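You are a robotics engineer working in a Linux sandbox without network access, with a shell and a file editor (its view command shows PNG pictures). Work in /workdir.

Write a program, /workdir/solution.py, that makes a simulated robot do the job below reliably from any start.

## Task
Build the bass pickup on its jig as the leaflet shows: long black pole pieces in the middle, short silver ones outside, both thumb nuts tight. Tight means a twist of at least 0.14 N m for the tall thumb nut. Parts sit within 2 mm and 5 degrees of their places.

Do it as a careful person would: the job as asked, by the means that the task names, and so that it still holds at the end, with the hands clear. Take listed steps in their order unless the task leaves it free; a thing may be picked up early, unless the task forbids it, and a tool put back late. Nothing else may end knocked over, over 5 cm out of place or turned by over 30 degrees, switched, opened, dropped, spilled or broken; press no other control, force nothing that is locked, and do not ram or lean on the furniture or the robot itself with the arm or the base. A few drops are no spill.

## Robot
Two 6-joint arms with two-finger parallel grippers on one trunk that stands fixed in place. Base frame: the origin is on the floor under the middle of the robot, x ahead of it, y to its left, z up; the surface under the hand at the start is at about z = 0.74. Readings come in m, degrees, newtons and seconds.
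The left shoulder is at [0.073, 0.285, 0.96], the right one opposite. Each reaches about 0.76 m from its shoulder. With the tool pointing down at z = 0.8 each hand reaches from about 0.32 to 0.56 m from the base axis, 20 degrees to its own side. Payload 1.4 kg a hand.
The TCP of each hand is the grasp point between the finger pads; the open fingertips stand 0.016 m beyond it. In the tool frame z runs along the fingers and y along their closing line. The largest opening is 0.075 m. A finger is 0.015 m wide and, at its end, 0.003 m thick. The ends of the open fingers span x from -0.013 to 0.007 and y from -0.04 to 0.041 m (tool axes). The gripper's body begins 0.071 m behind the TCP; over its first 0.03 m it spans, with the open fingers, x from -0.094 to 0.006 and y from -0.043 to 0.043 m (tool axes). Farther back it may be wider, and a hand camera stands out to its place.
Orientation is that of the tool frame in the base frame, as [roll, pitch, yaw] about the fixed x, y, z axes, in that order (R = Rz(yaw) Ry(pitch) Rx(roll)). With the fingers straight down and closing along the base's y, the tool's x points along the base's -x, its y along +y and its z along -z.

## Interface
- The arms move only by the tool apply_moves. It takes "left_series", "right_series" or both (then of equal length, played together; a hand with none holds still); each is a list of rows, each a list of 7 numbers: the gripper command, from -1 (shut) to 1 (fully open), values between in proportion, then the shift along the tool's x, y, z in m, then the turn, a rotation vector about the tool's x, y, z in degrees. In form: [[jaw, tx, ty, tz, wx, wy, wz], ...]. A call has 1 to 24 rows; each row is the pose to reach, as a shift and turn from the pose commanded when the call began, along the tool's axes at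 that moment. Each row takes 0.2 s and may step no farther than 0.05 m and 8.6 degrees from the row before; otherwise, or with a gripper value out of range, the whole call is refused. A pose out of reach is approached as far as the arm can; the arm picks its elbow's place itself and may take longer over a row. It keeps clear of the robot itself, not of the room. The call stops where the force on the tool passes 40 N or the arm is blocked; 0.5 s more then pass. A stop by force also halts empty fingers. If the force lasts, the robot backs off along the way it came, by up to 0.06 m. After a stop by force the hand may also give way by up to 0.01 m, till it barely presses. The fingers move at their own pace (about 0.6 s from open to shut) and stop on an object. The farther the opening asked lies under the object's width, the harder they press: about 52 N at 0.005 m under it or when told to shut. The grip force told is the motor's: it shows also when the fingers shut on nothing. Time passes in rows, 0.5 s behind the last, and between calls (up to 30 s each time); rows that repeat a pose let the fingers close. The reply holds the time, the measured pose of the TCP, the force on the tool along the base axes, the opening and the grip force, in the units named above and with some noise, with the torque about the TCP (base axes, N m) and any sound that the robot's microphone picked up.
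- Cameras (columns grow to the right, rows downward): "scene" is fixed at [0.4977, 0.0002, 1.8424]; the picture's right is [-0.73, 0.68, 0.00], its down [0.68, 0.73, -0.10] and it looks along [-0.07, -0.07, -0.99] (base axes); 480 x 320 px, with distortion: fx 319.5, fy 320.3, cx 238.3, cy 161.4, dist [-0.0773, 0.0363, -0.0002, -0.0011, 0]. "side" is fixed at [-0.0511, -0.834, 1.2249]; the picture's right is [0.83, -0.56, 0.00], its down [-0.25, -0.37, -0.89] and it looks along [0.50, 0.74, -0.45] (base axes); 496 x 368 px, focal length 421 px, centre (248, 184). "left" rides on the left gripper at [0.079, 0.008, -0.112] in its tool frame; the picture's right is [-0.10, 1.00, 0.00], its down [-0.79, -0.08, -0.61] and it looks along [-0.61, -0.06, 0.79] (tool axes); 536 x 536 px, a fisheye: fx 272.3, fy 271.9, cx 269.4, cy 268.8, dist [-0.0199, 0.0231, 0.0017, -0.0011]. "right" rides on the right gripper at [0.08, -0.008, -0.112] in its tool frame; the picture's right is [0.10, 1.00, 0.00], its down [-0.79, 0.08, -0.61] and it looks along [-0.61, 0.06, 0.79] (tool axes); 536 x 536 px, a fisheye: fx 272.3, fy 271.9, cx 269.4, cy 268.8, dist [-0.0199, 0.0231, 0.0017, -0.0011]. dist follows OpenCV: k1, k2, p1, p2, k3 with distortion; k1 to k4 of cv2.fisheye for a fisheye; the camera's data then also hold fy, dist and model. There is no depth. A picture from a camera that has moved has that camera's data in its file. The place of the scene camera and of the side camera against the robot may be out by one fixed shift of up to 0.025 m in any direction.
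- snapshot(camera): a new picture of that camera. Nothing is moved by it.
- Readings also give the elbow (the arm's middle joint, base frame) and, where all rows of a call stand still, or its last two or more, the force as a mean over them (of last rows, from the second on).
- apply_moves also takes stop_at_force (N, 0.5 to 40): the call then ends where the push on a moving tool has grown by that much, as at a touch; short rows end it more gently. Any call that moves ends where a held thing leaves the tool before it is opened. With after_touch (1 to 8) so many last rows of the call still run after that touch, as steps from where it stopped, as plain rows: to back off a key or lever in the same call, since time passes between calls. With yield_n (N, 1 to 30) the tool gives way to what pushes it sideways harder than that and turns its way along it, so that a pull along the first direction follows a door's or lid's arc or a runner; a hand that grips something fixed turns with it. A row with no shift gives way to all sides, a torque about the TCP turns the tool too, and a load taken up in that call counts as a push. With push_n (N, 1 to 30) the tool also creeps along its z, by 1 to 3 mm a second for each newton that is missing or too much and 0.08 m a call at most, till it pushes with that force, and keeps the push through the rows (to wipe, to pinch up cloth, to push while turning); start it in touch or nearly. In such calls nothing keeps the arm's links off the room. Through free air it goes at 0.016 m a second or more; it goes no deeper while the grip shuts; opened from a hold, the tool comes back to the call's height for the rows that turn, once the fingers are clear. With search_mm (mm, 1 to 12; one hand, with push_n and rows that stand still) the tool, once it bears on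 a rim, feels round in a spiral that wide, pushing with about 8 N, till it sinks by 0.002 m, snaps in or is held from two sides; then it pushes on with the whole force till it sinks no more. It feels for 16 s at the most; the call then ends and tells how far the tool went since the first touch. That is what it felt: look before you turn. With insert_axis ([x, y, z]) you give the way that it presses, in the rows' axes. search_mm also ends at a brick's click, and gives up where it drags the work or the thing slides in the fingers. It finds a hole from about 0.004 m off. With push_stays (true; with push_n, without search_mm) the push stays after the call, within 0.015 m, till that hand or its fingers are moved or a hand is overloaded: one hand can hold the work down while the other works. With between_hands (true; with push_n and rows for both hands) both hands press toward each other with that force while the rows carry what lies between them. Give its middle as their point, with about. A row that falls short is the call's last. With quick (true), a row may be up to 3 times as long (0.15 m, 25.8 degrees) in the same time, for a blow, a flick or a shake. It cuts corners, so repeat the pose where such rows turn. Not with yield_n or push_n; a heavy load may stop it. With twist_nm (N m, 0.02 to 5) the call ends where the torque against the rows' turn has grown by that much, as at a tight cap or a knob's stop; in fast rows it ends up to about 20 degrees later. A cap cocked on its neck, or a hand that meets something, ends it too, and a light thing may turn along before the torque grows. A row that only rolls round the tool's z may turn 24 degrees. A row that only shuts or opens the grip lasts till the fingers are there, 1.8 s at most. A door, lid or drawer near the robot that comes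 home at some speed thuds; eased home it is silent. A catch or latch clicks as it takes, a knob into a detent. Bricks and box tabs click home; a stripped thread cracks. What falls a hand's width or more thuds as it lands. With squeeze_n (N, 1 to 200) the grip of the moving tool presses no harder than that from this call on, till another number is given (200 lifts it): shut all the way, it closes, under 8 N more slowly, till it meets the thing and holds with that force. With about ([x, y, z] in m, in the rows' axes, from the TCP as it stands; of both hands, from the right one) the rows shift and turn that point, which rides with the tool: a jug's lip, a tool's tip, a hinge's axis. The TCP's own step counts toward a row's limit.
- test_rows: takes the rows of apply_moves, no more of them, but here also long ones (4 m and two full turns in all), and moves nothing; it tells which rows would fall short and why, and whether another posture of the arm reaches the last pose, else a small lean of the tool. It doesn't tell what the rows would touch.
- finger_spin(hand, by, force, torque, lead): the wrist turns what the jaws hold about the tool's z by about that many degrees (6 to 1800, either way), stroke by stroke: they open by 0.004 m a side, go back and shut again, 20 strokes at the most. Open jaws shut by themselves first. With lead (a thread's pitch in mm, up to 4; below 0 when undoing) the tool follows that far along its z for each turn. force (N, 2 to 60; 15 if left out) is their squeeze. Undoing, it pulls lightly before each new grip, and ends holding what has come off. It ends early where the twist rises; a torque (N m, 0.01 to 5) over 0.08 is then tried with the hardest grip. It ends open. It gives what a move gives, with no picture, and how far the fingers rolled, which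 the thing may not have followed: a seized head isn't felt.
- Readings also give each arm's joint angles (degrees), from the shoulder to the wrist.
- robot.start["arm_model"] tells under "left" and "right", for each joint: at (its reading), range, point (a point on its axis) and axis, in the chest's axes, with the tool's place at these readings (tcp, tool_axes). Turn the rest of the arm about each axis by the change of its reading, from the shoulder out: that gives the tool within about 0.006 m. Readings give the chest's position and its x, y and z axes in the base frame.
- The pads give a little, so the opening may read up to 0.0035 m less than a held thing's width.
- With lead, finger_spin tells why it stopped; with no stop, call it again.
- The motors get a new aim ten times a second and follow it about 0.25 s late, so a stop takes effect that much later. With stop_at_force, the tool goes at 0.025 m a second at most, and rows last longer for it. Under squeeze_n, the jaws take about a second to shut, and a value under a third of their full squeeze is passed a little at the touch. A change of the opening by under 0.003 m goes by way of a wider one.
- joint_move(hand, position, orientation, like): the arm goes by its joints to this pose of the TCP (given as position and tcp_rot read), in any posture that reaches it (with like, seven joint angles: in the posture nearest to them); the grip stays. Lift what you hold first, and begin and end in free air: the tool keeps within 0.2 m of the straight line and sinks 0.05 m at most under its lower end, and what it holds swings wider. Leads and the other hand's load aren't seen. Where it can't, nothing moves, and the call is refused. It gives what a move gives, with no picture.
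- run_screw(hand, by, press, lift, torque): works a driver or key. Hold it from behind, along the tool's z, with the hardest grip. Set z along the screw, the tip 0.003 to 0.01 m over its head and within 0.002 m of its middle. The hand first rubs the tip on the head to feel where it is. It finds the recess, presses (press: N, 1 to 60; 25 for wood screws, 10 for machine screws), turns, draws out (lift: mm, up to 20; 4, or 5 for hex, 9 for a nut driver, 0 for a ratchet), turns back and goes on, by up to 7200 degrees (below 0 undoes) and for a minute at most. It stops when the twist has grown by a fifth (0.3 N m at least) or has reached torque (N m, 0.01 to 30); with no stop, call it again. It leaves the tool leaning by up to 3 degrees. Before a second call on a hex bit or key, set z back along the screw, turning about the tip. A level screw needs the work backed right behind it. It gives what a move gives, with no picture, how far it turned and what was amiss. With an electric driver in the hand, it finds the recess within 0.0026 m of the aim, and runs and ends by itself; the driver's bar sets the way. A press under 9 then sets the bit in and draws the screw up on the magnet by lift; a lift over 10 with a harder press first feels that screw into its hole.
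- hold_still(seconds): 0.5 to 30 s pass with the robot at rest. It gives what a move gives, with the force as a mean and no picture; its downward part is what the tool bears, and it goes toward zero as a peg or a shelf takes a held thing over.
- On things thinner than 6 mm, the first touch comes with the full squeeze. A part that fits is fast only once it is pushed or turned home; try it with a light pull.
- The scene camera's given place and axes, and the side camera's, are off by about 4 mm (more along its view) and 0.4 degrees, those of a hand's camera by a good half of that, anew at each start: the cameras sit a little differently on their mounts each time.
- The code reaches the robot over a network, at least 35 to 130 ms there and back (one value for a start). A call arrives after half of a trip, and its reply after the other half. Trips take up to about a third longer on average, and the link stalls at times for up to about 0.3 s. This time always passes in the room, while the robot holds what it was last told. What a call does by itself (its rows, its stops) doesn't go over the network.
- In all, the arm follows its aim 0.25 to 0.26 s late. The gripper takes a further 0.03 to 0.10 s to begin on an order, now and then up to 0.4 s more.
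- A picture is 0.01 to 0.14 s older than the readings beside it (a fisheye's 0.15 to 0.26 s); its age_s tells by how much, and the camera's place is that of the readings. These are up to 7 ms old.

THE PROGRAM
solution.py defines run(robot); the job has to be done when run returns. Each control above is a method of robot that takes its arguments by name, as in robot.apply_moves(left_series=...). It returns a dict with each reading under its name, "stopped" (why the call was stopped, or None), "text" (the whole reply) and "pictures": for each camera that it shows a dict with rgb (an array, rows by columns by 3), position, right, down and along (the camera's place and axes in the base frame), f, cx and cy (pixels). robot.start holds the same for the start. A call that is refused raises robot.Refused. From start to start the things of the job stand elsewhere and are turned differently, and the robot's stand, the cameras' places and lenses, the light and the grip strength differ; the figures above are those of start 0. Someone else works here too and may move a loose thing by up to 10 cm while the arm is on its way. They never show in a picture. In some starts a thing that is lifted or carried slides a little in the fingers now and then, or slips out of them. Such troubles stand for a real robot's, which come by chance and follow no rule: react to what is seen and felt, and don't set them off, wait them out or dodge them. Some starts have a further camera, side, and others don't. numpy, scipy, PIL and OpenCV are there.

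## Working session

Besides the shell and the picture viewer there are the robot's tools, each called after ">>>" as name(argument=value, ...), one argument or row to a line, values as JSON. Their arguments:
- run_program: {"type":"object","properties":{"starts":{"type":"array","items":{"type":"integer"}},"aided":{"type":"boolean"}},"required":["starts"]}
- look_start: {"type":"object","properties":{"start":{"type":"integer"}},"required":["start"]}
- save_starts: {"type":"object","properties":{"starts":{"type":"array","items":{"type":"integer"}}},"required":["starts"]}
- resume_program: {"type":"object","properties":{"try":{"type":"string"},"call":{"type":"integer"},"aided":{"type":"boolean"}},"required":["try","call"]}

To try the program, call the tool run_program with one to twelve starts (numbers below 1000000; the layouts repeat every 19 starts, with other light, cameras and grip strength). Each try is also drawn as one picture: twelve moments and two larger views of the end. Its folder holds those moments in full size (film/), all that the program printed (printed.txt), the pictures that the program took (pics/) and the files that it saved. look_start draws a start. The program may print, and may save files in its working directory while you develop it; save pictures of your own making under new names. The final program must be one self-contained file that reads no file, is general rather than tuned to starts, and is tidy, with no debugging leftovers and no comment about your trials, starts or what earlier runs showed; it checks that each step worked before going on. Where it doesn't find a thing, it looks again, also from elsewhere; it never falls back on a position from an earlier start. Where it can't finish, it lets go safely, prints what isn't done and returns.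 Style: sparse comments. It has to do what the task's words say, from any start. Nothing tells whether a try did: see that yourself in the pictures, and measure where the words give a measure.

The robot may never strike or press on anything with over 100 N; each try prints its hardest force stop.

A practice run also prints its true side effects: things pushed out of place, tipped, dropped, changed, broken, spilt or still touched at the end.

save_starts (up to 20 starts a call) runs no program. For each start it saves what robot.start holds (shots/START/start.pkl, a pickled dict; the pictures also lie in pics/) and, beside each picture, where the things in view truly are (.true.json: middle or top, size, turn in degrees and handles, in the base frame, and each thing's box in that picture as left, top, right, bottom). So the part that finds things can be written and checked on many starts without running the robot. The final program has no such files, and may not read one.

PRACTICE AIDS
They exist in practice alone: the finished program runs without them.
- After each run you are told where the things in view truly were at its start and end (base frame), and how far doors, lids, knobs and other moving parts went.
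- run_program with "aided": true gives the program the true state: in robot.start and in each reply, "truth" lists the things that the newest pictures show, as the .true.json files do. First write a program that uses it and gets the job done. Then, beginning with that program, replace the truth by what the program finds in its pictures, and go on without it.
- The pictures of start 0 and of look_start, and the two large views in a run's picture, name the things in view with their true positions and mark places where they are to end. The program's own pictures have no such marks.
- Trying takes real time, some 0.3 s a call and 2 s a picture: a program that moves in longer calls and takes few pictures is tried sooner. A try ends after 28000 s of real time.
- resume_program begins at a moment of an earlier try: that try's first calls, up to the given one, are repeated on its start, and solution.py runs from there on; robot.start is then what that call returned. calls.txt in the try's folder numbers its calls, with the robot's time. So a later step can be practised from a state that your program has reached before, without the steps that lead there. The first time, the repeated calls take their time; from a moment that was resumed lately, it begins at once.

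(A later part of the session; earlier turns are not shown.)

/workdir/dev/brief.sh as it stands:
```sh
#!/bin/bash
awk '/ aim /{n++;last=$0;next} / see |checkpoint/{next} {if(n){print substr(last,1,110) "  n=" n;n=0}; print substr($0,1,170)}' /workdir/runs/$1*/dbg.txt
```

>>> run_program(
  starts=[115,117,119,121,123,128,130,122,127,132,129,124],
  aided=false,
)

```text
start 115: the program ran to its end; ended at 1357 s after 846 calls; force stops 1, the hardest at 40 N; side effects: none; picture: runs/027_start115/film.png
truly, at the start (base frame, m): pickup base plate middle [0.419, 0.369, 0.749], turned -103.0 degrees; ferrite bar middle [0.653, 0.276, 0.743], turned 135.0 degrees; maple spacer middle [0.404, 0.201, 0.757], turned 0.0 degrees; pickup coil middle [0.53, 0.326, 0.746], turned -48.0 degrees; maple spacer middle [0.404, 0.136, 0.757], turned 0.0 degrees; pickup coil middle [0.573, 0.041, 0.746], turned 85.0 degrees; short pole piece middle [0.434, -0.185, 0.757], turned -92.0 degrees; long pole piece middle [0.433, -0.215, 0.759], turned -92.0 degrees; long pole piece middle [0.431, -0.275, 0.759], turned -92.0 degrees; short pole piece middle [0.432, -0.245, 0.757], turned -92.0 degrees; short pole piece middle [0.467, -0.216, 0.757], turned -92.0 degrees; long pole piece middle [0.468, -0.186, 0.759], turned -92.0 degrees; long pole piece middle [0.466, -0.246, 0.759], turned -92.0 degrees; short pole piece middle [0.465, -0.276, 0.757], turned -92.0 degrees; pickup shell middle [0.251, -0.178, 0.751], turned -138.0 degrees; tall thumb nut middle [0.533, -0.316, 0.754], turned -18.0 degrees
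truly, at the end (base frame, m): pickup base plate middle [0.45, -0.031, 0.769], turned 90.0 degrees; ferrite bar middle [0.45, -0.032, 0.765], turned 90.0 degrees; maple spacer middle [0.45, -0.071, 0.765], turned 90.0 degrees; pickup coil middle [0.465, -0.031, 0.774], turned -90.0 degrees; maple spacer middle [0.45, 0.009, 0.765], turned 90.0 degrees; pickup coil middle [0.434, -0.031, 0.774], turned 90.0 degrees; short pole piece middle [0.466, -0.059, 0.774], turned -121.0 degrees; long pole piece middle [0.434, -0.04, 0.776], turned -100.0 degrees; long pole piece middle [0.466, -0.021, 0.776], turned -140.0 degrees; short pole piece middle [0.434, -0.059, 0.774], turned -103.0 degrees; short pole piece middle [0.434, -0.002, 0.774], turned -101.0 degrees; long pole piece middle [0.466, -0.04, 0.776], turned -76.0 degrees; long pole piece middle [0.434, -0.021, 0.776], turned 75.0 degrees; short pole piece middle [0.466, -0.002, 0.774], turned -136.0 degrees; pickup shell middle [0.45, -0.031, 0.773], turned 90.0 degrees; tall thumb nut middle [0.45, 0.03, 0.78], turned 49.0 degrees
trying again: stopped in row 6 (right hand): the force on the tool passed its limit at 40 N (the readings are from after the stop)
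the pickup is built and both nuts are tight

start 117: the program ran to its end; ended at 1557 s after 954 calls; force stops 0; side effects: none; picture: runs/027_start117/film.png
truly, at the start (base frame, m): pickup base plate middle [0.433, 0.447, 0.749], turned 55.0 degrees; ferrite bar middle [0.566, 0.537, 0.743], turned -127.0 degrees; maple spacer middle [0.537, 0.405, 0.757], turned -2.0 degrees; pickup coil middle [0.416, 0.12, 0.746], turned -8.0 degrees; maple spacer middle [0.535, 0.34, 0.757], turned -2.0 degrees; pickup coil middle [0.662, 0.195, 0.746], turned 62.0 degrees; short pole piece middle [0.425, -0.005, 0.757], turned -70.0 degrees; long pole piece middle [0.435, -0.033, 0.759], turned -70.0 degrees; long pole piece middle [0.456, -0.089, 0.759], turned -70.0 degrees; short pole piece middle [0.446, -0.061, 0.757], turned -70.0 degrees; short pole piece middle [0.467, -0.021, 0.757], turned -70.0 degrees; long pole piece middle [0.457, 0.007, 0.759], turned -70.0 degrees; long pole piece middle [0.477, -0.049, 0.759], turned -70.0 degrees; short pole piece middle [0.488, -0.078, 0.757], turned -70.0 degrees; pickup shell middle [0.641, 0.03, 0.751], turned 93.0 degrees; tall thumb nut middle [0.509, -0.225, 0.754], turned -174.0 degrees
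truly, at the end (base frame, m): pickup base plate middle [0.55, 0.119, 0.769], turned 90.0 degrees; ferrite bar middle [0.55, 0.118, 0.765], turned 90.0 degrees; maple spacer middle [0.55, 0.08, 0.765], turned -90.0 degrees; pickup coil middle [0.565, 0.119, 0.774], turned 90.0 degrees; maple spacer middle [0.55, 0.159, 0.765], turned -90.0 degrees; pickup coil middle [0.534, 0.119, 0.774], turned -90.0 degrees; short pole piece middle [0.566, 0.091, 0.774], turned -124.0 degrees; long pole piece middle [0.566, 0.11, 0.776], turned -44.0 degrees; long pole piece middle [0.534, 0.129, 0.776], turned -78.0 degrees; short pole piece middle [0.566, 0.148, 0.774], turned -59.0 degrees; short pole piece middle [0.534, 0.09, 0.774], turned -91.0 degrees; long pole piece middle [0.534, 0.11, 0.776], turned -46.0 degrees; long pole piece middle [0.566, 0.129, 0.776], turned -79.0 degrees; short pole piece middle [0.534, 0.148, 0.774], turned -80.0 degrees; pickup shell middle [0.55, 0.12, 0.773], turned 90.0 degrees; tall thumb nut middle [0.55, 0.06, 0.78], turned -126.0 degrees
trying again: the plate is not where it was
the pickup is built and both nuts are tight

start 119: the program ran to its end; ended at 1378 s after 840 calls; force stops 0; side effects: none; picture: runs/027_start119/film.png
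truly, at the start (base frame, m): pickup base plate middle [0.443, 0.399, 0.749], turned 52.0 degrees; ferrite bar middle [0.556, -0.078, 0.743], turned -175.0 degrees; maple spacer middle [0.344, 0.166, 0.757], turned 10.0 degrees; pickup coil middle [0.294, 0.345, 0.746], turned 105.0 degrees; maple spacer middle [0.356, 0.102, 0.757], turned 10.0 degrees; pickup coil middle [0.553, 0.192, 0.746], turned 71.0 degrees; short pole piece middle [0.357, -0.184, 0.757], turned -92.0 degrees; long pole piece middle [0.356, -0.214, 0.759], turned -92.0 degrees; long pole piece middle [0.354, -0.274, 0.759], turned -92.0 degrees; short pole piece middle [0.355, -0.244, 0.757], turned -92.0 degrees; short pole piece middle [0.39, -0.215, 0.757], turned -92.0 degrees; long pole piece middle [0.373, -0.052, 0.754], turned -10.0 degrees; long pole piece middle [0.389, -0.245, 0.759], turned -92.0 degrees; short pole piece middle [0.388, -0.275, 0.757], turned -92.0 degrees; pickup shell middle [0.59, -0.433, 0.751], turned -78.0 degrees; tall thumb nut middle [0.604, -0.28, 0.754], turned 31.0 degrees
truly, at the end (base frame, m): pickup base plate middle [0.45, -0.03, 0.769], turned -90.0 degrees; ferrite bar middle [0.45, -0.028, 0.765], turned -90.0 degrees; maple spacer middle [0.449, -0.069, 0.765], turned -90.0 degrees; pickup coil middle [0.466, -0.03, 0.774], turned -90.0 degrees; maple spacer middle [0.45, 0.01, 0.765], turned 89.0 degrees; pickup coil middle [0.433, -0.03, 0.774], turned -90.0 degrees; long pole piece middle [0.434, -0.02, 0.776], turned -85.0 degrees; pickup shell middle [0.45, -0.03, 0.773], turned 90.0 degrees; tall thumb nut middle [0.45, 0.03, 0.78], turned 79.0 degrees; tall thumb nut middle [0.45, -0.09, 0.78], turned -149.0 degrees; pole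 piece rack middle [0.369, -0.231, 0.746], turned -92.0 degrees
the pickup is built and both nuts are tight

start 121: the program ran to its end; ended at 1480 s after 898 calls; force stops 0; side effects: none; picture: runs/027_start121/film.png
truly, at the start (base frame, m): pickup base plate middle [0.587, 0.491, 0.749], turned -24.0 degrees; ferrite bar middle [0.316, 0.37, 0.743], turned -7.0 degrees; maple spacer middle [0.433, 0.351, 0.757], turned 2.0 degrees; pickup coil middle [0.212, 0.325, 0.746], turned -7.0 degrees; maple spacer middle [0.436, 0.286, 0.757], turned 2.0 degrees; pickup coil middle [0.718, 0.471, 0.746], turned 9.0 degrees; short pole piece middle [0.328, 0.056, 0.757], turned -84.0 degrees; long pole piece middle [0.331, 0.026, 0.759], turned -84.0 degrees; long pole piece middle [0.338, -0.034, 0.759], turned -84.0 degrees; short pole piece middle [0.335, -0.004, 0.757], turned -84.0 degrees; short pole piece middle [0.365, 0.03, 0.757], turned -84.0 degrees; long pole piece middle [0.362, 0.06, 0.759], turned -84.0 degrees; long pole piece middle [0.369, 0.0, 0.759], turned -84.0 degrees; short pole piece middle [0.372, -0.03, 0.757], turned -84.0 degrees; pickup shell middle [0.348, -0.206, 0.751], turned -92.0 degrees; tall thumb nut middle [0.415, -0.268, 0.754], turned 121.0 degrees
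truly, at the end (base frame, m): pickup base plate middle [0.45, 0.119, 0.769], turned -90.0 degrees; ferrite bar middle [0.45, 0.12, 0.765], turned -90.0 degrees; maple spacer middle [0.45, 0.079, 0.765], turned -90.0 degrees; pickup coil middle [0.466, 0.119, 0.774], turned 90.0 degrees; maple spacer middle [0.45, 0.158, 0.765], turned 90.0 degrees; pickup coil middle [0.434, 0.119, 0.774], turned -90.0 degrees; short pole piece middle [0.466, 0.091, 0.774], turned 166.0 degrees; long pole piece middle [0.466, 0.128, 0.776], turned -175.0 degrees; long pole piece middle [0.434, 0.109, 0.776], turned 44.0 degrees; short pole piece middle [0.434, 0.091, 0.774], turned 57.0 degrees; short pole piece middle [0.466, 0.147, 0.774], turned 11.0 degrees; long pole piece middle [0.466, 0.109, 0.776], turned 177.0 degrees; long pole piece middle [0.434, 0.128, 0.776], turned -48.0 degrees; short pole piece middle [0.434, 0.147, 0.774], turned 11.0 degrees; pickup shell middle [0.45, 0.12, 0.773], turned -90.0 degrees; tall thumb nut middle [0.45, 0.06, 0.78], turned 169.0 degrees
the pickup is built and both nuts are tight

start 123: the program ran to its end; ended at 1656 s after 974 calls; force stops 0; side effects: none; picture: runs/027_start123/film.png
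truly, at the start (base frame, m): pickup base plate middle [0.459, 0.443, 0.749], turned -77.0 degrees; ferrite bar middle [0.426, 0.195, 0.743], turned 7.0 degrees; maple spacer middle [0.508, 0.281, 0.757], turned 11.0 degrees; pickup coil middle [0.324, 0.416, 0.746], turned -94.0 degrees; maple spacer middle [0.521, 0.217, 0.757], turned 11.0 degrees; pickup coil middle [0.366, 0.093, 0.746], turned -148.0 degrees; short pole piece middle [0.366, -0.023, 0.757], turned -103.0 degrees; long pole piece middle [0.359, -0.052, 0.759], turned -103.0 degrees; long pole piece middle [0.525, -0.196, 0.754], turned 33.0 degrees; short pole piece middle [0.352, -0.081, 0.757], turned -103.0 degrees; short pole piece middle [0.392, -0.06, 0.757], turned -103.0 degrees; long pole piece middle [0.399, -0.03, 0.759], turned -103.0 degrees; long pole piece middle [0.385, -0.089, 0.759], turned -103.0 degrees; short pole piece middle [0.379, -0.118, 0.757], turned -103.0 degrees; pickup shell middle [0.612, -0.053, 0.751], turned 69.0 degrees; tall thumb nut middle [0.346, -0.222, 0.754], turned -65.0 degrees
truly, at the end (base frame, m): pickup base plate middle [0.5, 0.07, 0.769], turned -90.0 degrees; ferrite bar middle [0.5, 0.069, 0.765], turned 90.0 degrees; maple spacer middle [0.5, 0.109, 0.765], turned 90.0 degrees; pickup coil middle [0.484, 0.07, 0.774], turned 90.0 degrees; maple spacer middle [0.5, 0.03, 0.765], turned 90.0 degrees; pickup coil middle [0.516, 0.07, 0.774], turned 90.0 degrees; short pole piece middle [0.484, 0.041, 0.774], turned -35.0 degrees; long pole piece middle [0.484, 0.06, 0.776], turned -79.0 degrees; long pole piece middle [0.484, 0.079, 0.776], turned 34.0 degrees; short pole piece middle [0.516, 0.041, 0.774], turned -73.0 degrees; short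 pole piece middle [0.516, 0.098, 0.774], turned -79.0 degrees; long pole piece middle [0.516, 0.06, 0.776], turned -56.0 degrees; long pole piece middle [0.516, 0.079, 0.776], turned -101.0 degrees; short pole piece middle [0.484, 0.098, 0.774], turned -79.0 degrees; pickup shell middle [0.501, 0.07, 0.773], turned 90.0 degrees; tall thumb nut middle [0.5, 0.01, 0.78], turned -14.0 degrees
trying again: the nut does not go down its stud
trying again: the nut has left the fingers
trying again: stopped in row 1 (right hand): the held thing left the tool
the pickup is built and both nuts are tight

start 128: the program ran to its end; ended at 1496 s after 950 calls; force stops 0; side effects: none; picture: runs/027_start128/film.png
truly, at the start (base frame, m): pickup base plate middle [0.404, 0.117, 0.749], turned -136.0 degrees; ferrite bar middle [0.641, 0.414, 0.743], turned 66.0 degrees; maple spacer middle [0.448, 0.37, 0.757], turned -19.0 degrees; pickup coil middle [0.365, 0.5, 0.746], turned 59.0 degrees; maple spacer middle [0.427, 0.309, 0.757], turned -19.0 degrees; pickup coil middle [0.492, 0.602, 0.746], turned -156.0 degrees; short pole piece middle [0.379, -0.003, 0.757], turned -82.0 degrees; long pole piece middle [0.383, -0.032, 0.759], turned -82.0 degrees; long pole piece middle [0.391, -0.092, 0.759], turned -82.0 degrees; short pole piece middle [0.387, -0.062, 0.757], turned -82.0 degrees; short pole piece middle [0.416, -0.028, 0.757], turned -82.0 degrees; long pole piece middle [0.412, 0.002, 0.759], turned -82.0 degrees; long pole piece middle [0.421, -0.058, 0.759], turned -82.0 degrees; short pole piece middle [0.425, -0.087, 0.757], turned -82.0 degrees; pickup shell middle [0.541, -0.295, 0.751], turned -66.0 degrees; tall thumb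 nut middle [0.329, -0.274, 0.754], turned 25.0 degrees
truly, at the end (base frame, m): pickup base plate middle [0.499, 0.12, 0.769], turned 90.0 degrees; ferrite bar middle [0.499, 0.119, 0.765], turned -90.0 degrees; maple spacer middle [0.499, 0.16, 0.765], turned -90.0 degrees; pickup coil middle [0.515, 0.12, 0.774], turned 90.0 degrees; maple spacer middle [0.499, 0.08, 0.765], turned -90.0 degrees; pickup coil middle [0.483, 0.12, 0.774], turned 90.0 degrees; short pole piece middle [0.483, 0.091, 0.774], turned 13.0 degrees; long pole piece middle [0.515, 0.11, 0.776], turned -79.0 degrees; long pole piece middle [0.483, 0.129, 0.776], turned -77.0 degrees; short pole piece middle [0.515, 0.148, 0.774], turned -75.0 degrees; short pole piece middle [0.515, 0.091, 0.774], turned -91.0 degrees; long pole piece middle [0.483, 0.11, 0.776], turned -62.0 degrees; long pole piece middle [0.515, 0.129, 0.776], turned -79.0 degrees; short pole piece middle [0.483, 0.148, 0.774], turned -104.0 degrees; pickup shell middle [0.499, 0.12, 0.773], turned -90.0 degrees; tall thumb nut middle [0.5, 0.06, 0.78], turned 130.0 degrees
the pickup is built and both nuts are tight

start 130: the program ran to its end; ended at 2476 s after 1665 calls; force stops 0; side effects: none; picture: runs/027_start130/film.png
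truly, at the start (base frame, m): pickup base plate middle [0.636, 0.289, 0.763], turned -85.0 degrees; ferrite bar middle [0.336, -0.03, 0.743], turned -165.0 degrees; maple spacer middle [0.504, 0.265, 0.757], turned 3.0 degrees; pickup coil middle [0.298, 0.152, 0.746], turned -39.0 degrees; maple spacer middle [0.507, 0.2, 0.757], turned 3.0 degrees; pickup coil middle [0.615, 0.369, 0.746], turned -19.0 degrees; short pole piece middle [0.439, -0.139, 0.757], turned -75.0 degrees; long pole piece middle [0.446, -0.168, 0.759], turned -75.0 degrees; long pole piece middle [0.461, -0.226, 0.759], turned -75.0 degrees; short pole piece middle [0.454, -0.197, 0.757], turned -75.0 degrees; short pole piece middle [0.479, -0.159, 0.757], turned -75.0 degrees; long pole piece middle [0.472, -0.13, 0.759], turned -75.0 degrees; long pole piece middle [0.487, -0.188, 0.759], turned -75.0 degrees; short pole piece middle [0.494, -0.217, 0.757], turned -75.0 degrees; pickup shell middle [0.591, 0.025, 0.751], turned 145.0 degrees; tall thumb nut middle [0.389, -0.38, 0.754], turned 34.0 degrees
truly, at the end (base frame, m): pickup base plate middle [0.45, 0.019, 0.769], turned 90.0 degrees; ferrite bar middle [0.45, 0.02, 0.765], turned 90.0 degrees; maple spacer middle [0.45, 0.059, 0.765], turned 90.0 degrees; pickup coil middle [0.466, 0.019, 0.774], turned 90.0 degrees; maple spacer middle [0.45, -0.021, 0.765], turned 90.0 degrees; pickup coil middle [0.434, 0.02, 0.774], turned -90.0 degrees; short pole piece middle [0.466, -0.009, 0.774], turned -104.0 degrees; long pole piece middle [0.434, 0.029, 0.776], turned -134.0 degrees; long pole piece middle [0.434, 0.01, 0.776], turned -135.0 degrees; short pole piece middle [0.434, -0.009, 0.774], turned 59.0 degrees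; short pole piece middle [0.466, 0.048, 0.774], turned 45.0 degrees; long pole piece middle [0.466, 0.01, 0.776], turned -79.0 degrees; long pole piece middle [0.466, 0.029, 0.776], turned -96.0 degrees; short pole piece middle [0.434, 0.048, 0.774], turned -105.0 degrees; pickup shell middle [0.451, 0.02, 0.773], turned 90.0 degrees; tall thumb nut middle [0.364, 0.132, 0.754], turned -110.0 degrees
trying again: stopped in row 5 (left hand): the held thing left the tool
trying again: stopped in row 5 (right hand): the held thing left the tool
trying again: the nut has moved
trying again: the nut has moved
trying again: the fingers missed the nut
trying again: the nut does not go into its seat
trying again: the nut has moved
trying again: the nut has moved
trying again: the nut has moved
trying again: the nut does not go into its seat
trying again: the fingers missed the nut
giving up: no nut is to be found
not done: nut

start 122: the program ran to its end; ended at 1911 s after 1134 calls; force stops 0; side effects: none; picture: runs/027_start122/film.png
truly, at the start (base frame, m): pickup base plate middle [0.311, 0.167, 0.749], turned 93.0 degrees; ferrite bar middle [0.621, 0.228, 0.757], turned 144.0 degrees; maple spacer middle [0.529, 0.227, 0.757], turned 2.0 degrees; pickup coil middle [0.343, 0.096, 0.746], turned 39.0 degrees; maple spacer middle [0.531, 0.162, 0.757], turned 2.0 degrees; pickup coil middle [0.74, 0.236, 0.746], turned 84.0 degrees; short pole piece middle [0.485, -0.224, 0.757], turned -55.0 degrees; long pole piece middle [0.502, -0.249, 0.759], turned -55.0 degrees; long pole piece middle [0.536, -0.298, 0.759], turned -55.0 degrees; short pole piece middle [0.519, -0.273, 0.757], turned -55.0 degrees; short pole piece middle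 [0.53, -0.229, 0.757], turned -55.0 degrees; long pole piece middle [0.675, -0.022, 0.754], turned -24.0 degrees; long pole piece middle [0.547, -0.254, 0.759], turned -55.0 degrees; short pole piece middle [0.564, -0.279, 0.757], turned -55.0 degrees; pickup shell middle [0.395, -0.105, 0.751], turned -179.0 degrees; tall thumb nut middle [0.623, -0.305, 0.754], turned 143.0 degrees
truly, at the end (base frame, m): pickup base plate middle [0.55, -0.03, 0.769], turned 90.0 degrees; ferrite bar middle [0.55, -0.031, 0.765], turned 89.0 degrees; maple spacer middle [0.55, 0.01, 0.765], turned 90.0 degrees; pickup coil middle [0.566, -0.03, 0.774], turned 90.0 degrees; maple spacer middle [0.55, -0.07, 0.765], turned 90.0 degrees; pickup coil middle [0.534, -0.03, 0.774], turned -90.0 degrees; short pole piece middle [0.566, -0.059, 0.774], turned 45.0 degrees; long pole piece middle [0.566, -0.04, 0.776], turned 31.0 degrees; long pole piece middle [0.566, -0.021, 0.776], turned 58.0 degrees; short pole piece middle [0.534, -0.058, 0.774], turned 57.0 degrees; short pole piece middle [0.566, -0.002, 0.774], turned 46.0 degrees; long pole piece middle [0.534, -0.021, 0.776], turned 61.0 degrees; long pole piece middle [0.534, -0.039, 0.776], turned 13.0 degrees; short pole piece middle [0.534, -0.001, 0.774], turned 45.0 degrees; pickup shell middle [0.549, -0.03, 0.773], turned 90.0 degrees; tall thumb nut middle [0.55, 0.03, 0.78], turned 101.0 degrees
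trying again: the long pole has swung in the fingers
trying again: the long pole has moved
the pickup is built and both nuts are tight

start 127: the program ran to its end; ended at 1558 s after 960 calls; force stops 0; side effects: none; picture: runs/027_start127/film.png
truly, at the start (base frame, m): pickup base plate middle [0.408, 0.235, 0.749], turned -95.0 degrees; ferrite bar middle [0.616, -0.017, 0.743], turned -9.0 degrees; maple spacer middle [0.515, 0.309, 0.757], turned 0.0 degrees; pickup coil middle [0.653, 0.389, 0.746], turned 156.0 degrees; maple spacer middle [0.515, 0.244, 0.757], turned 0.0 degrees; pickup coil middle [0.382, 0.476, 0.746], turned -47.0 degrees; short pole piece middle [0.414, -0.134, 0.757], turned -62.0 degrees; long pole piece middle [0.428, -0.16, 0.759], turned -62.0 degrees; long pole piece middle [0.457, -0.213, 0.759], turned -62.0 degrees; short pole piece middle [0.443, -0.187, 0.757], turned -62.0 degrees; short pole piece middle [0.458, -0.144, 0.757], turned -62.0 degrees; long pole piece middle [0.444, -0.118, 0.759], turned -62.0 degrees; long pole piece middle [0.473, -0.17, 0.759], turned -62.0 degrees; short pole piece middle [0.487, -0.197, 0.757], turned -62.0 degrees; pickup shell middle [0.461, -0.321, 0.751], turned 158.0 degrees; tall thumb nut middle [0.364, -0.227, 0.754], turned -53.0 degrees
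truly, at the end (base frame, m): pickup base plate middle [0.5, 0.07, 0.769], turned -90.0 degrees; ferrite bar middle [0.499, 0.069, 0.765], turned -89.0 degrees; maple spacer middle [0.5, 0.03, 0.765], turned -90.0 degrees; pickup coil middle [0.484, 0.069, 0.774], turned 90.0 degrees; maple spacer middle [0.5, 0.109, 0.765], turned 90.0 degrees; pickup coil middle [0.516, 0.069, 0.774], turned -90.0 degrees; short pole piece middle [0.484, 0.041, 0.774], turned -141.0 degrees; long pole piece middle [0.484, 0.06, 0.776], turned -130.0 degrees; long pole piece middle [0.516, 0.06, 0.776], turned 56.0 degrees; short pole piece middle [0.516, 0.098, 0.774], turned 56.0 degrees; short pole piece middle [0.516, 0.041, 0.774], turned 31.0 degrees; long pole piece middle [0.516, 0.079, 0.776], turned -56.0 degrees; long pole piece middle [0.484, 0.079, 0.776], turned -101.0 degrees; short pole piece middle [0.484, 0.098, 0.774], turned 56.0 degrees; pickup shell middle [0.5, 0.071, 0.773], turned -90.0 degrees; tall thumb nut middle [0.5, 0.01, 0.78], turned -22.0 degrees
trying again: stopped in row 5 (left hand): the held thing left the tool
the pickup is built and both nuts are tight

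start 132: the program ran to its end; ended at 1482 s after 862 calls; force stops 0; side effects: none; picture: runs/027_start132/film.png
truly, at the start (base frame, m): pickup base plate middle [0.546, 0.345, 0.749], turned 88.0 degrees; ferrite bar middle [0.32, -0.051, 0.743], turned -34.0 degrees; maple spacer middle [0.372, 0.179, 0.757], turned 5.0 degrees; pickup coil middle [0.337, 0.299, 0.746], turned 178.0 degrees; maple spacer middle [0.377, 0.114, 0.757], turned 5.0 degrees; pickup coil middle [0.251, 0.13, 0.746], turned 3.0 degrees; short pole piece middle [0.341, -0.254, 0.757], turned -92.0 degrees; long pole piece middle [0.34, -0.284, 0.759], turned -92.0 degrees; long pole piece middle [0.338, -0.344, 0.759], turned -92.0 degrees; short pole piece middle [0.339, -0.314, 0.757], turned -92.0 degrees; short pole piece middle [0.374, -0.286, 0.757], turned -92.0 degrees; long pole piece middle [0.375, -0.256, 0.759], turned -92.0 degrees; long pole piece middle [0.373, -0.316, 0.759], turned -92.0 degrees; short pole piece middle [0.372, -0.346, 0.757], turned -92.0 degrees; pickup shell middle [0.564, -0.228, 0.751], turned -51.0 degrees; tall thumb nut middle [0.623, -0.504, 0.754], turned 137.0 degrees
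truly, at the end (base frame, m): pickup base plate middle [0.45, -0.08, 0.769], turned -90.0 degrees; ferrite bar middle [0.45, -0.081, 0.765], turned -90.0 degrees; maple spacer middle [0.45, -0.12, 0.765], turned -90.0 degrees; pickup coil middle [0.466, -0.08, 0.774], turned 90.0 degrees; maple spacer middle [0.45, -0.041, 0.765], turned -90.0 degrees; pickup coil middle [0.434, -0.08, 0.774], turned -90.0 degrees; short pole piece middle [0.466, -0.108, 0.774], turned -134.0 degrees; short pole piece middle [0.434, -0.109, 0.774], turned 123.0 degrees; short pole piece middle [0.434, -0.052, 0.774], turned 102.0 degrees; long pole piece middle [0.466, -0.071, 0.776], turned -11.0 degrees; long pole piece middle [0.434, -0.09, 0.776], turned -168.0 degrees; short pole piece middle [0.466, -0.052, 0.774], turned -123.0 degrees; pickup shell middle [0.45, -0.08, 0.773], turned 90.0 degrees; tall thumb nut middle [0.45, -0.02, 0.78], turned -160.0 degrees; tall thumb nut middle [0.45, -0.14, 0.78], turned -164.0 degrees; pole piece rack middle [0.353, -0.3, 0.746], turned -91.0 degrees
the pickup is built and both nuts are tight

start 129: the program ran to its end; ended at 1706 s after 1013 calls; force stops 1, the hardest at 40 N; side effects: none; picture: runs/027_start129/film.png
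truly, at the start (base frame, m): pickup base plate middle [0.569, 0.419, 0.749], turned -125.0 degrees; ferrite bar middle [0.311, 0.045, 0.743], turned 129.0 degrees; maple spacer middle [0.492, 0.238, 0.757], turned 20.0 degrees; pickup coil middle [0.382, 0.21, 0.746], turned 33.0 degrees; maple spacer middle [0.514, 0.177, 0.757], turned 20.0 degrees; pickup coil middle [0.424, 0.391, 0.746], turned 124.0 degrees; short pole piece middle [0.33, -0.041, 0.757], turned -112.0 degrees; long pole piece middle [0.318, -0.069, 0.759], turned -112.0 degrees; long pole piece middle [0.295, -0.124, 0.759], turned -112.0 degrees; short pole piece middle [0.307, -0.097, 0.757], turned -112.0 degrees; short pole piece middle [0.35, -0.082, 0.757], turned -112.0 degrees; long pole piece middle [0.361, -0.054, 0.759], turned -112.0 degrees; long pole piece middle [0.338, -0.11, 0.759], turned -112.0 degrees; short pole piece middle [0.306, -0.165, 0.745], turned -20.0 degrees; pickup shell middle [0.585, -0.098, 0.751], turned -146.0 degrees; tall thumb nut middle [0.474, -0.314, 0.754], turned 66.0 degrees
truly, at the end (base frame, m): pickup base plate middle [0.45, 0.02, 0.769], turned 90.0 degrees; ferrite bar middle [0.45, 0.02, 0.765], turned 90.0 degrees; maple spacer middle [0.451, 0.059, 0.765], turned 90.0 degrees; pickup coil middle [0.466, 0.02, 0.774], turned -90.0 degrees; maple spacer middle [0.45, -0.02, 0.765], turned 90.0 degrees; pickup coil middle [0.435, 0.02, 0.774], turned 90.0 degrees; short pole piece middle [0.466, -0.009, 0.774], turned 168.0 degrees; long pole piece middle [0.466, 0.01, 0.776], turned -30.0 degrees; long pole piece middle [0.466, 0.029, 0.776], turned -75.0 degrees; short pole piece middle [0.466, 0.048, 0.774], turned -89.0 degrees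; short pole piece middle [0.434, -0.009, 0.774], turned -44.0 degrees; long pole piece middle [0.434, 0.01, 0.776], turned -101.0 degrees; long pole piece middle [0.434, 0.029, 0.776], turned -102.0 degrees; short pole piece middle [0.435, 0.048, 0.774], turned -34.0 degrees; pickup shell middle [0.45, 0.02, 0.773], turned -90.0 degrees; tall thumb nut middle [0.45, -0.04, 0.78], turned 119.0 degrees
trying again: stopped in row 22 (left hand): the force on the tool passed its limit at 40 N (the readings are from after the stop)
trying again: the fingers missed the short pole
trying again: stopped in row 19 (left hand): the held thing left the tool
the pickup is built and both nuts are tight

start 124: the program ran to its end; ended at 1737 s after 1093 calls; force stops 0; side effects: none; picture: runs/027_start124/film.png
truly, at the start (base frame, m): pickup base plate middle [0.368, -0.003, 0.762], turned 148.0 degrees; ferrite bar middle [0.371, 0.289, 0.743], turned -123.0 degrees; maple spacer middle [0.515, 0.285, 0.757], turned 6.0 degrees; pickup coil middle [0.341, -0.009, 0.747], turned -147.0 degrees; maple spacer middle [0.522, 0.22, 0.757], turned 6.0 degrees; pickup coil middle [0.639, 0.048, 0.746], turned 24.0 degrees; short pole piece middle [0.412, -0.144, 0.757], turned -98.0 degrees; long pole piece middle [0.408, -0.173, 0.759], turned -98.0 degrees; long pole piece middle [0.4, -0.233, 0.759], turned -98.0 degrees; short pole piece middle [0.404, -0.203, 0.757], turned -98.0 degrees; short pole piece middle [0.442, -0.178, 0.757], turned -98.0 degrees; long pole piece middle [0.446, -0.148, 0.759], turned -98.0 degrees; long pole piece middle [0.438, -0.208, 0.759], turned -98.0 degrees; short pole piece middle [0.434, -0.237, 0.757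], turned -98.0 degrees; pickup shell middle [0.57, -0.156, 0.751], turned -107.0 degrees; tall thumb nut middle [0.431, -0.325, 0.754], turned -138.0 degrees
truly, at the end (base frame, m): pickup base plate middle [0.5, 0.021, 0.769], turned 90.0 degrees; ferrite bar middle [0.5, 0.02, 0.765], turned 90.0 degrees; maple spacer middle [0.5, 0.06, 0.765], turned 90.0 degrees; pickup coil middle [0.484, 0.02, 0.774], turned -90.0 degrees; maple spacer middle [0.5, -0.019, 0.765], turned 90.0 degrees; pickup coil middle [0.516, 0.02, 0.774], turned -90.0 degrees; short pole piece middle [0.516, 0.049, 0.774], turned -90.0 degrees; long pole piece middle [0.516, 0.03, 0.776], turned 31.0 degrees; long pole piece middle [0.484, 0.03, 0.776], turned 46.0 degrees; short pole piece middle [0.516, -0.008, 0.774], turned -121.0 degrees; long pole piece middle [0.484, 0.011, 0.776], turned 180.0 degrees; long pole piece middle [0.516, 0.011, 0.776], turned -57.0 degrees; pickup shell middle [0.5, 0.021, 0.773], turned -90.0 degrees; tall thumb nut middle [0.5, -0.04, 0.78], turned -33.0 degrees; tall thumb nut middle [0.303, -0.133, 0.754], turned 178.0 degrees; pole piece rack middle [0.418, -0.191, 0.746], turned -98.0 degrees
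trying again: the nut has left the fingers
trying again: stopped in row 1 (right hand): the held thing left the tool
trying again: stopped in row 7 (right hand): the held thing left the tool
trying again: the fingers missed the nut
trying again: the fingers missed the nut
trying again: the fingers missed the nut
trying again: the nut has moved
trying again: the nut is not where it was
trying again: the fingers missed the nut
trying again: the fingers missed the nut
trying again: the fingers missed the nut
trying again: the fingers missed the nut
trying again: the nut has moved
solution.py", line 2534, in fill
    i = [k for k, x in enumerate(SEATS) if x is seat][0]; checkpoint(job, i); _fill(job, seat); trace('DONE', i, seat.kind, round(job.arms[0].reply['time_s']), round(time.time() - T0))
                                                                              ~~~~~^^^^^^^^^^^
  File "solution.py", line 2396, in fill
    trace("MISHAP", mishap)
    ~~~~~^^^^^^^^^^^^^^^^^^
  File "solution.py", line 2484, in trace
    if LIMIT[0] < 0: raise SystemError('too many mishaps')
                     ^^^^^^^^^^^^^^^^^^^^^^^^^^^^^^^^^^^^^
SystemError: too many mishaps
```

```bash
cd /workdir/dev; ./brief.sh 027_start130 | awk '/DONE 14/{f=1} f' | cut -c1-150 | grep -v -E "wind|  found" | head -150
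```

```text
 651 DONE 14 shell 898 2378
 652 way nut(496,-355,-0.1,0,0.2) <right w20@0 p15 y0 o34 c0.1> <right w20@0 p15 y-15 o34 c0.2> False
 668 grasp [ 0.13 -1.26  0.21 -0.23 -0.   -0.08]
 669 width 18.9
 678 aim [ 1.72 -0.96  4.11 -0.13 -0.55  8.09] [-0.74 -0.15  0.16 -0.18  0.17 -0.9 ]  n=2
 680 tap [ 0.37  0.67 -3.5   0.41 -0.05  8.15] True
 681 lowered [ 0.23  0.59  4.99  0.55 -0.49  0.07]
 681 strokes -120.0 15.0
 682 turned 104.71 5.97 True False 0
 685 nut 0.57 5.65
 686 round [-0.09  0.51 -0.83  0.67 -0.54 -2.48]
 688 turned 137.34 5.47 True False 0
 691 round [-0.18 -0.62 -0.41  0.39 -0.51 -2.01]
 693 turned 136.92 5.17 True False 0
 696 round [ 0.15 -0.04 -0.45  0.76 -0.66 -3.75]
 698 turned 138.64 4.86 True False 0
 701 nut 0.57 4.82
 702 round [-0.88  0.83  0.43  0.74 -0.34 -2.35]
 704 turned 136.84 4.53 True False 0
 707 round [-1.33 -0.46  0.15  0.59 -0.4  -2.69]
 709 turned 137.55 4.23 True False 0
 712 round [ 0.8   0.05  0.29  0.63 -0.92 -3.61]
 714 turned 138.6 3.92 True False 0
 717 nut 0.6 3.89
 718 round [ 0.1   0.28  0.09  0.53 -0.49 -2.59]
 720 turned 137.5 3.6 True False 0
 723 round [ 1.01 -0.24  0.16  0.5  -0.95 -2.62]
 725 turned 137.19 3.29 True False 0
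 728 round [-0.34 -0.15 -0.68  0.57 -0.38 -2.86]
 730 turned 137.57 2.99 True False 0
 733 nut 0.55 3.06
 735 round [-0.07 -0.77  0.98  0.33 -0.57 -1.92]
 737 turned 136.86 2.72 True False 0
 740 round [ 0.31 -0.7   0.55  0.44 -0.87 -2.93]
 742 turned 137.7 2.42 True False 0
 745 round [ 0.02  0.03  0.74  0.61 -0.85 -2.76]
 747 turned 137.65 2.11 True False 0
 750 nut 0.55 2.04
 750 round [-0.81 -1.47 -0.02  0.1  -0.28 -0.03]
 752 turned 135.05 1.77 True False 0
 755 round [ 0.5   0.65 -0.24  0.61 -1.02 -2.62]
 757 turned 137.45 1.47 True False 0
 760 round [ 0.07 -0.77  0.65  0.38 -0.75 -2.21]
 762 turned 136.47 1.16 True False 0
 765 nut 0.59 1.17
 766 round [-0.15 -0.13 -0.65  0.51 -0.69 -3.57]
 768   ! apply_moves stopped in row 4 (right hand): the torque grew by the amount asked; the commanded pose is now the measured one ['stopped in row 4
 769 turned 20.09 1.12 True True 0
 772 nut 0.58 1.11
 773 round [-0.16 -0.37  0.59  0.26 -0.52 -2.52]
 780 turned 15.86 1.08 True True 1
 783 nut 0.57 1.06
 785 DONE 15 nut 906 2898
 785 way nut(390,-380,-0.0,0,0.1) <right w20@0 p30 y-30 o34 c0.5> <right w20@0 p30 y0 o34 c1.1> False
 797 grasp [-0.26  1.14  0.5   0.02  0.2   0.21]
 798 width 18.7
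 799   ! apply_moves stopped in row 5 (right hand): the held thing left the tool; the commanded pose is now the measured one ['stopped in row 5 (right
 800 MISHAP stopped in row 5 (right hand): the held thing left the tool
 801 search_at [ 0.39 -0.38  0.81] nut
 805 search_at [ 0.39 -0.38  0.81] nut
 809 search_at [ 0.47 -0.34  0.74] nut
 813 search_at [ 0.29 -0.34  0.74] nut
 817 way nut(406,-343,-0.0,0,0.0) <right w20@0 p30 y45 o34 c0.5> <right w20@0 p30 y0 o34 c1.1> False
 825 MISHAP the nut has moved
 826 way nut(419,-349,-0.1,45,0.2) <right w20@0 p30 y-150 o34 c0.5> <right w20@0 p30 y0 o34 c1.1> False
 830 MISHAP the nut has moved
 830 way nut(420,-334,-0.4,-105,0.2) <right w20@0 p30 y45 o34 c0.5> <right w20@0 p30 y0 o34 c1.1> False
 848 grasp [ 0.56  0.15 -0.51 -0.49  0.32 -0.18]
 849 width 10.7
 851 MISHAP the fingers missed the nut
 852 search_at [ 0.42 -0.34  0.75] nut
 856 way nut(424,-349,-0.2,0,0.0) <right w20@0 p30 y75 o34 c0.5> <right w20@0 p30 y0 o34 c1.1> False
 869 grasp [-0.76 -1.   -1.08 -0.18 -0.14 -0.1 ]
 870 width 18.4
 895 aim [ 4.35 -2.15 15.52 -1.29 -0.55  9.83] [-1.71 -2.58 -4.59 -0.01 -0.6  -1.09]  n=10
 900 tap [ 6.05 -1.05 13.84 -0.62 -1.36 10.5 ] False
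 920 aim [ 5.88 -2.15 15.41 -0.58 -1.04 10.37] [-4.35 -2.57 -4.55 -0.6  -0.04 -1.15]  n=10
 925 tap [ 6.97 -1.29 13.7   0.27 -1.29  9.31] False
 945 aim [ 6.2  -2.62 14.59  0.22 -0.65  9.65] [-5.15 -1.49 -4.21 -1.21 -0.4  -1.07]  n=10
 950 tap [ 8.25 -1.96 13.62 -1.26 -1.37 14.1 ] False
 970 aim [ 6.4  -1.74 14.58  0.64 -0.59 10.19] [-3.5  -2.96 -4.2  -1.56 -0.46 -1.13]  n=10
 975 tap [ 7.81 -0.3  13.43 -0.2  -1.6  14.05] False
 995 aim [ 5.29 -1.63 14.21 -0.29 -0.82 14.17] [-5.79 -3.05 -4.05 -0.77 -0.18 -1.57]  n=10
1000 tap [ 6.48 -1.21 13.4   0.81 -1.19 12.7 ] False
1020 aim [ 5.28 -0.33 14.28  0.19 -0.82 13.85] [-3.75 -3.25 -4.07 -1.17 -0.18 -1.54]  n=10
1025 tap [ 6.01 -0.18 13.4   0.91 -1.01 13.19] False
1045 aim [ 4.42 -2.11 14.81 -0.54 -0.88 18.05] [-2.18 -4.5  -4.29 -0.6  -0.14 -2.  ]  n=10
1050 tap [ 5.59 -1.14 13.37 -0.19 -1.2  18.68] False
1070 aim [ 4.72 -1.88 13.92  0.45 -0.93 18.04] [-2.99 -2.57 -3.92 -1.37 -0.03 -2.  ]  n=10
1075 tap [ 6.15 -0.76 12.89  1.37 -1.56 17.54] False
1095 aim [ 4.4  -2.21 15.76 -0.66 -1.86 24.24] [-0.01 -0.85 -4.69 -0.63  0.94 -2.69]  n=10
1100 tap [ 6.52 -0.43 14.97  0.91 -3.45 24.36] False
1120 aim [ 2.51 -4.88 16.81  0.91 -2.6  25.04] [-0.99 -1.21 -5.13 -2.02  1.71 -2.78]  n=10
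1125 tap [ 4.8  -2.89 14.61  2.6  -4.49 24.78] False
1145 aim [ 4.77 -6.55 16.57  0.12 -1.54 26.52] [-0.45  1.76 -5.03 -1.34  0.54 -2.94]  n=10
1150 tap [ 8.67 -6.09 15.75  1.14 -2.97 25.73] False
1170 aim [ 0.52  0.84 11.32  2.01 -1.65 27.53] [ 0.76 -4.27 -2.84 -2.53  1.03 -3.06]  n=10
1175 tap [ 5.63 -0.05 14.77  1.46 -4.67 28.68] False
1176 MISHAP the nut does not go into its seat
1190 way nut(544,9,0.1,30,0.1) <left w20@0 p30 y-60 o34 c1.1> <left w20@0 p30 y-60 o34 c0.5> False
1194 MISHAP the nut has moved
1194 way nut(528,7,-0.1,-30,0.2) <left w20@0 p30 y-30 o34 c1.1> <left w20@0 p30 y-60 o34 c0.5> False
1202 MISHAP the nut has moved
1203 way nut(535,-2,-0.6,-60,0.5) <left w20@0 p35 y45 o34 c1.1> <left w20@0 p35 y-60 o34 c0.7> False
1206 MISHAP the nut has moved
1206 search_at [0.52 0.   0.75] nut
1210 search_at [0.52 0.   0.75] nut
1215 search_at [ 0.42 -0.34  0.75] nut
1219 search_at [ 0.47 -0.    0.74] nut
1223 way nut(551,2,0.1,-0,0.1) <right w20@0 p35 y30 o34 c0.9> <right w20@0 p35 y0 o34 c1.0> False
1251 grasp [-1.26  0.39 -1.45 -0.35 -0.06  0.1 ]
1252 width 18.3
1273 aim [ 2.19 -2.66 11.05 -1.36 -1.35  4.36] [ 0.31 -0.16 -2.73  0.35  0.65 -0.48]  n=8
1277 tap [ 2.9  -1.72  9.32 -0.98 -1.36  4.47] False
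1293 aim [ 2.48 -2.55 11.43 -0.36 -1.08  3.35] [-0.04 -0.51 -2.89 -0.51  0.33 -0.37]  n=8
1297 tap [ 2.95 -2.07  9.67  0.17 -1.14  3.42] False
1313 aim [ 2.64 -3.46 11.11 -0.29 -0.9   4.82] [-0.44  1.13 -2.76 -0.55  0.15 -0.53]  n=8
1317 tap [ 3.19 -3.29  9.76 -0.04 -0.95  4.88] False
1337 aim [ 4.27 -0.79 10.46 -0.68 -0.11  8.52] [-1.33 -3.05 -2.48 -0.18 -0.68 -0.95]  n=10
1342 tap [ 4.12 -1.46  9.34 -0.51 -0.18  9.17] False
1358 aim [ 2.02 -2.24 10.29 -0.41 -0.    9.77] [-1.67 -0.58 -2.41 -0.4  -0.78 -1.08]  n=8
1362 tap [ 2.09 -2.55  9.23  0.23 -0.27  9.77] False
1376 aim [ 2.15 -2.19 10.62  0.78 -0.24 10.63] [ 0.2   1.17 -2.55 -1.41 -0.54 -1.18]  n=7
1380 tap [ 2.42 -2.57  9.55  1.26 -0.47 10.63] False
1394 aim [ 3.38 -3.67 10.75  0.48 -0.47 12.2 ] [-1.83 -0.39 -2.6  -1.17 -0.28 -1.35]  n=7
1398 tap [ 3.49 -4.02  9.47  0.99 -0.57 12.04] False
1418 aim [ 4.18 -2.97 10.75  0.43 -1.43 14.35] [-3.18  0.41 -2.61 -1.13  0.78 -1.59]  n=10
1423 tap [ 4.31 -2.6   9.4   1.18 -1.44 14.35] False
1443 aim [ 4.27 -3.02 10.64  0.91 -2.06 15.24] [-1.22  2.68 -2.56 -1.53  1.49 -1.69]  n=10
1448 tap [ 5.71 -2.11  9.67  1.4  -2.29 15.2 ] False
1468 aim [ 4.21 -4.04 10.57  0.43 -2.57 13.88] [-5.5   0.08 -2.53 -1.12  2.07 -1.54]  n=10
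1473 tap [ 4.2  -5.15  9.98  1.69 -2.32 11.42] False
1487 aim [ 3.85 -4.69 10.92  1.34 -2.11 13.57] [-0.44  1.02 -2.68 -1.91  1.53 -1.51]  n=7
1491 tap [ 5.36 -3.34  9.86  1.87 -2.35 13.68] False
1511 aim [ 1.5   0.13 11.16  1.63 -1.84 15.75] [-0.75 -2.81 -2.78 -2.17  1.2  -1.75]  n=10
1516 tap [ 2.08  1.51  9.59  1.81 -1.92 16.57] False
1517 MISHAP the nut does not go into its seat
1526 way nut(364,142,-0.0,60,0.1) <left w20@0 p15 y-165 o34 c0.1> <left w20@0 p15 y-120 o34 c0.4> False
1539 grasp [ 0.24  0.63  0.28  0.05 -0.32 -0.12]
1540 width 0.1
1542 MISHAP the fingers missed the nut
1543 search_at [0.37 0.15 0.75] nut
1547 search_at [0.37 0.15 0.75] nut
1551 search_at [0.29 0.17 0.74] nut
1555 search_at [0.47 0.17 0.74] nut
1559 search_at [0.29 0.   0.74] nut
1564 search_at [ 0.47 -0.    0.74] nut
1568 search_at [0.29 0.34 0.74] nut
1573 search_at [0.47 0.34 0.74] nut
1577 search_at [0.65 0.17 0.74] nut
```

View /workdir/runs/027_start130/film.png

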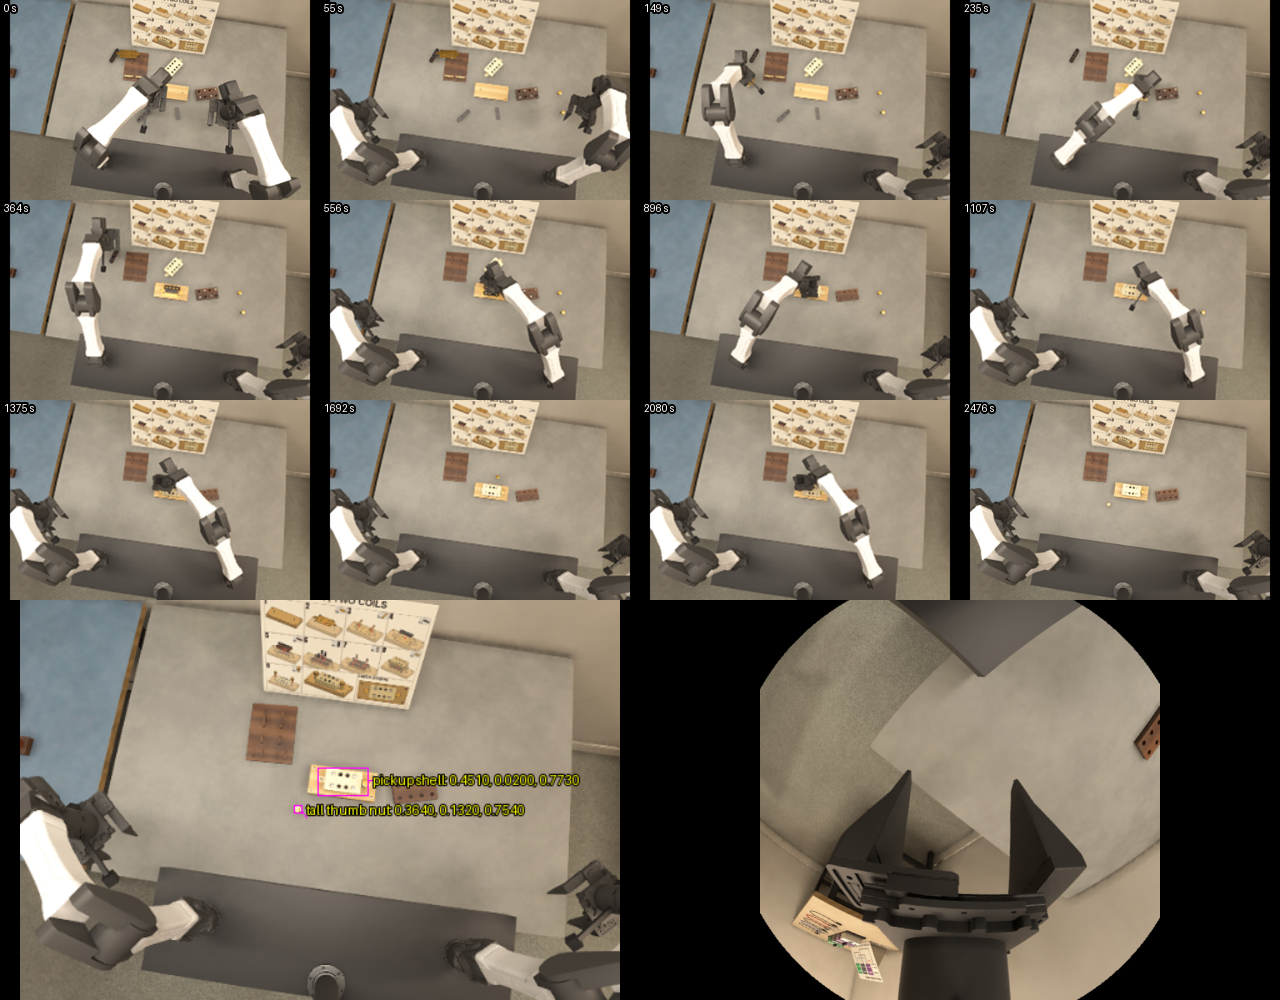

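```bash
cd /workdir/dev; grep " see " ../runs/027_start130/dbg.txt | awk '$1>=815 && $1<=880' | cut -c1-130; cat ov2.py | head -40
```

```text
 822    see 820 r nut*:0.41(15.4,0.3)
 825    see 822 r nut:0.15(2.3,0.3)
 825    see 825 r nut*:0.27(13.2,0.1)
 830    see 830 r nut*:0.34(13.8,0.1)
 835    see 833 r nut*:0.41(14.5,0.3)
 838    see 835 r nut:0.32(9.1,0.4)
 840    see 838 r nut:0.27(9.8,0.4)
 843    see 840 r nut:0.27(4.6,0.2)
 846    see 843 r nut:0.30(4.4,0.3)
 848    see 846 r nut:0.35(8.0,0.2)
 862    see 860 r nut:0.48(5.0,0.4)
 865    see 862 r nut:0.41(3.6,0.2)
 869    see 865 r nut:0.40(3.0,0.0)
 869    see 869 r nut:0.40(2.7,0.2)
 875    see 872 r nut:0.26(0.4,0.7)
 877    see 875 r jig:0.34(3.9,0.7) shell:0.12(2.7,0.4) nut:0.28(0.6,0.9)
 877    see 877 r jig:0.32(4.3,0.7) shell:0.18(6.1,0.7) nut:0.31(1.8,0.7)
 879    see 879 r jig:0.35(3.9,0.5) shell:0.08(0.2,0.0) nut:0.34(2.8,0.3)
# python3 ov2.py RUN:call,call RUN:call ... [-z zoom] [-b box] [-c cols] [-n]
import sys,pickle,glob,cv2,numpy as np,os
from base import grid,save
a=sys.argv[1:];k=3;box=(215,165,325,295);marks=True;cols=5;pre='023_start'
while '-z' in a:i=a.index('-z');k=float(a[i+1]);del a[i:i+2]
while '-c' in a:i=a.index('-c');cols=int(a[i+1]);del a[i:i+2]
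while '-r' in a:i=a.index('-r');pre=a[i+1]+'_start';del a[i:i+2]
while '-b' in a:i=a.index('-b');box=list(map(int,a[i+1].split(',')));del a[i:i+2]
if '-n' in a:a.remove('-n');marks=False
if os.path.exists('../v/a.png'): os.remove('../v/a.png')
ims=[]
for item in a:
  s,cs=item.split(':');run='/workdir/runs/'+pre+s
  calls=[int(l.split()[0]) for l in open(run+'/calls.txt') if 'snapshot' in l and l.split()[0].isdigit()]
  files=sorted([f for f in glob.glob(run+'/pics/*.png') if '/000_' not in f],key=lambda f:int(f.split('/')[-1].split('_')[0]));pm=dict(zip(calls,files))
  for c in cs.split(','):
    c=max(n for n in calls if n<=int(c));im=cv2.imread(pm[c])[...,::-1];f=f'{run}/ov/{c:04d}.pkl'
    L=pickle.load(open(f,'rb'))[0] if os.path.exists(f) else []
    x0,y0,x1,y1=box
    im=cv2.resize((255*(im[y0:y1,x0:x1]/255)**.7).astype(np.uint8),None,fx=k,fy=k,interpolation=cv2.INTER_CUBIC)
    for kind,p,w,q in L if marks else []:
        for (u,v),ww in zip(p,w): cv2.circle(im,(int(((u-x0+.5)*k-.5)*16),int(((v-y0+.5)*k-.5)*16)),9,(0,255,0) if ww>.3 else (255,0,0),-1,cv2.LINE_AA,4)
    cv2.putText(im,f'{s}:{c} '+' '.join('%s%.2f'%(l[0][:2],l[3]) for l in L[-3:]),(4,14),0,.45,(255,255,0),1,cv2.LINE_AA);ims.append(im)
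save('../v/a.png',grid(ims,min(cols,len(ims))))
```

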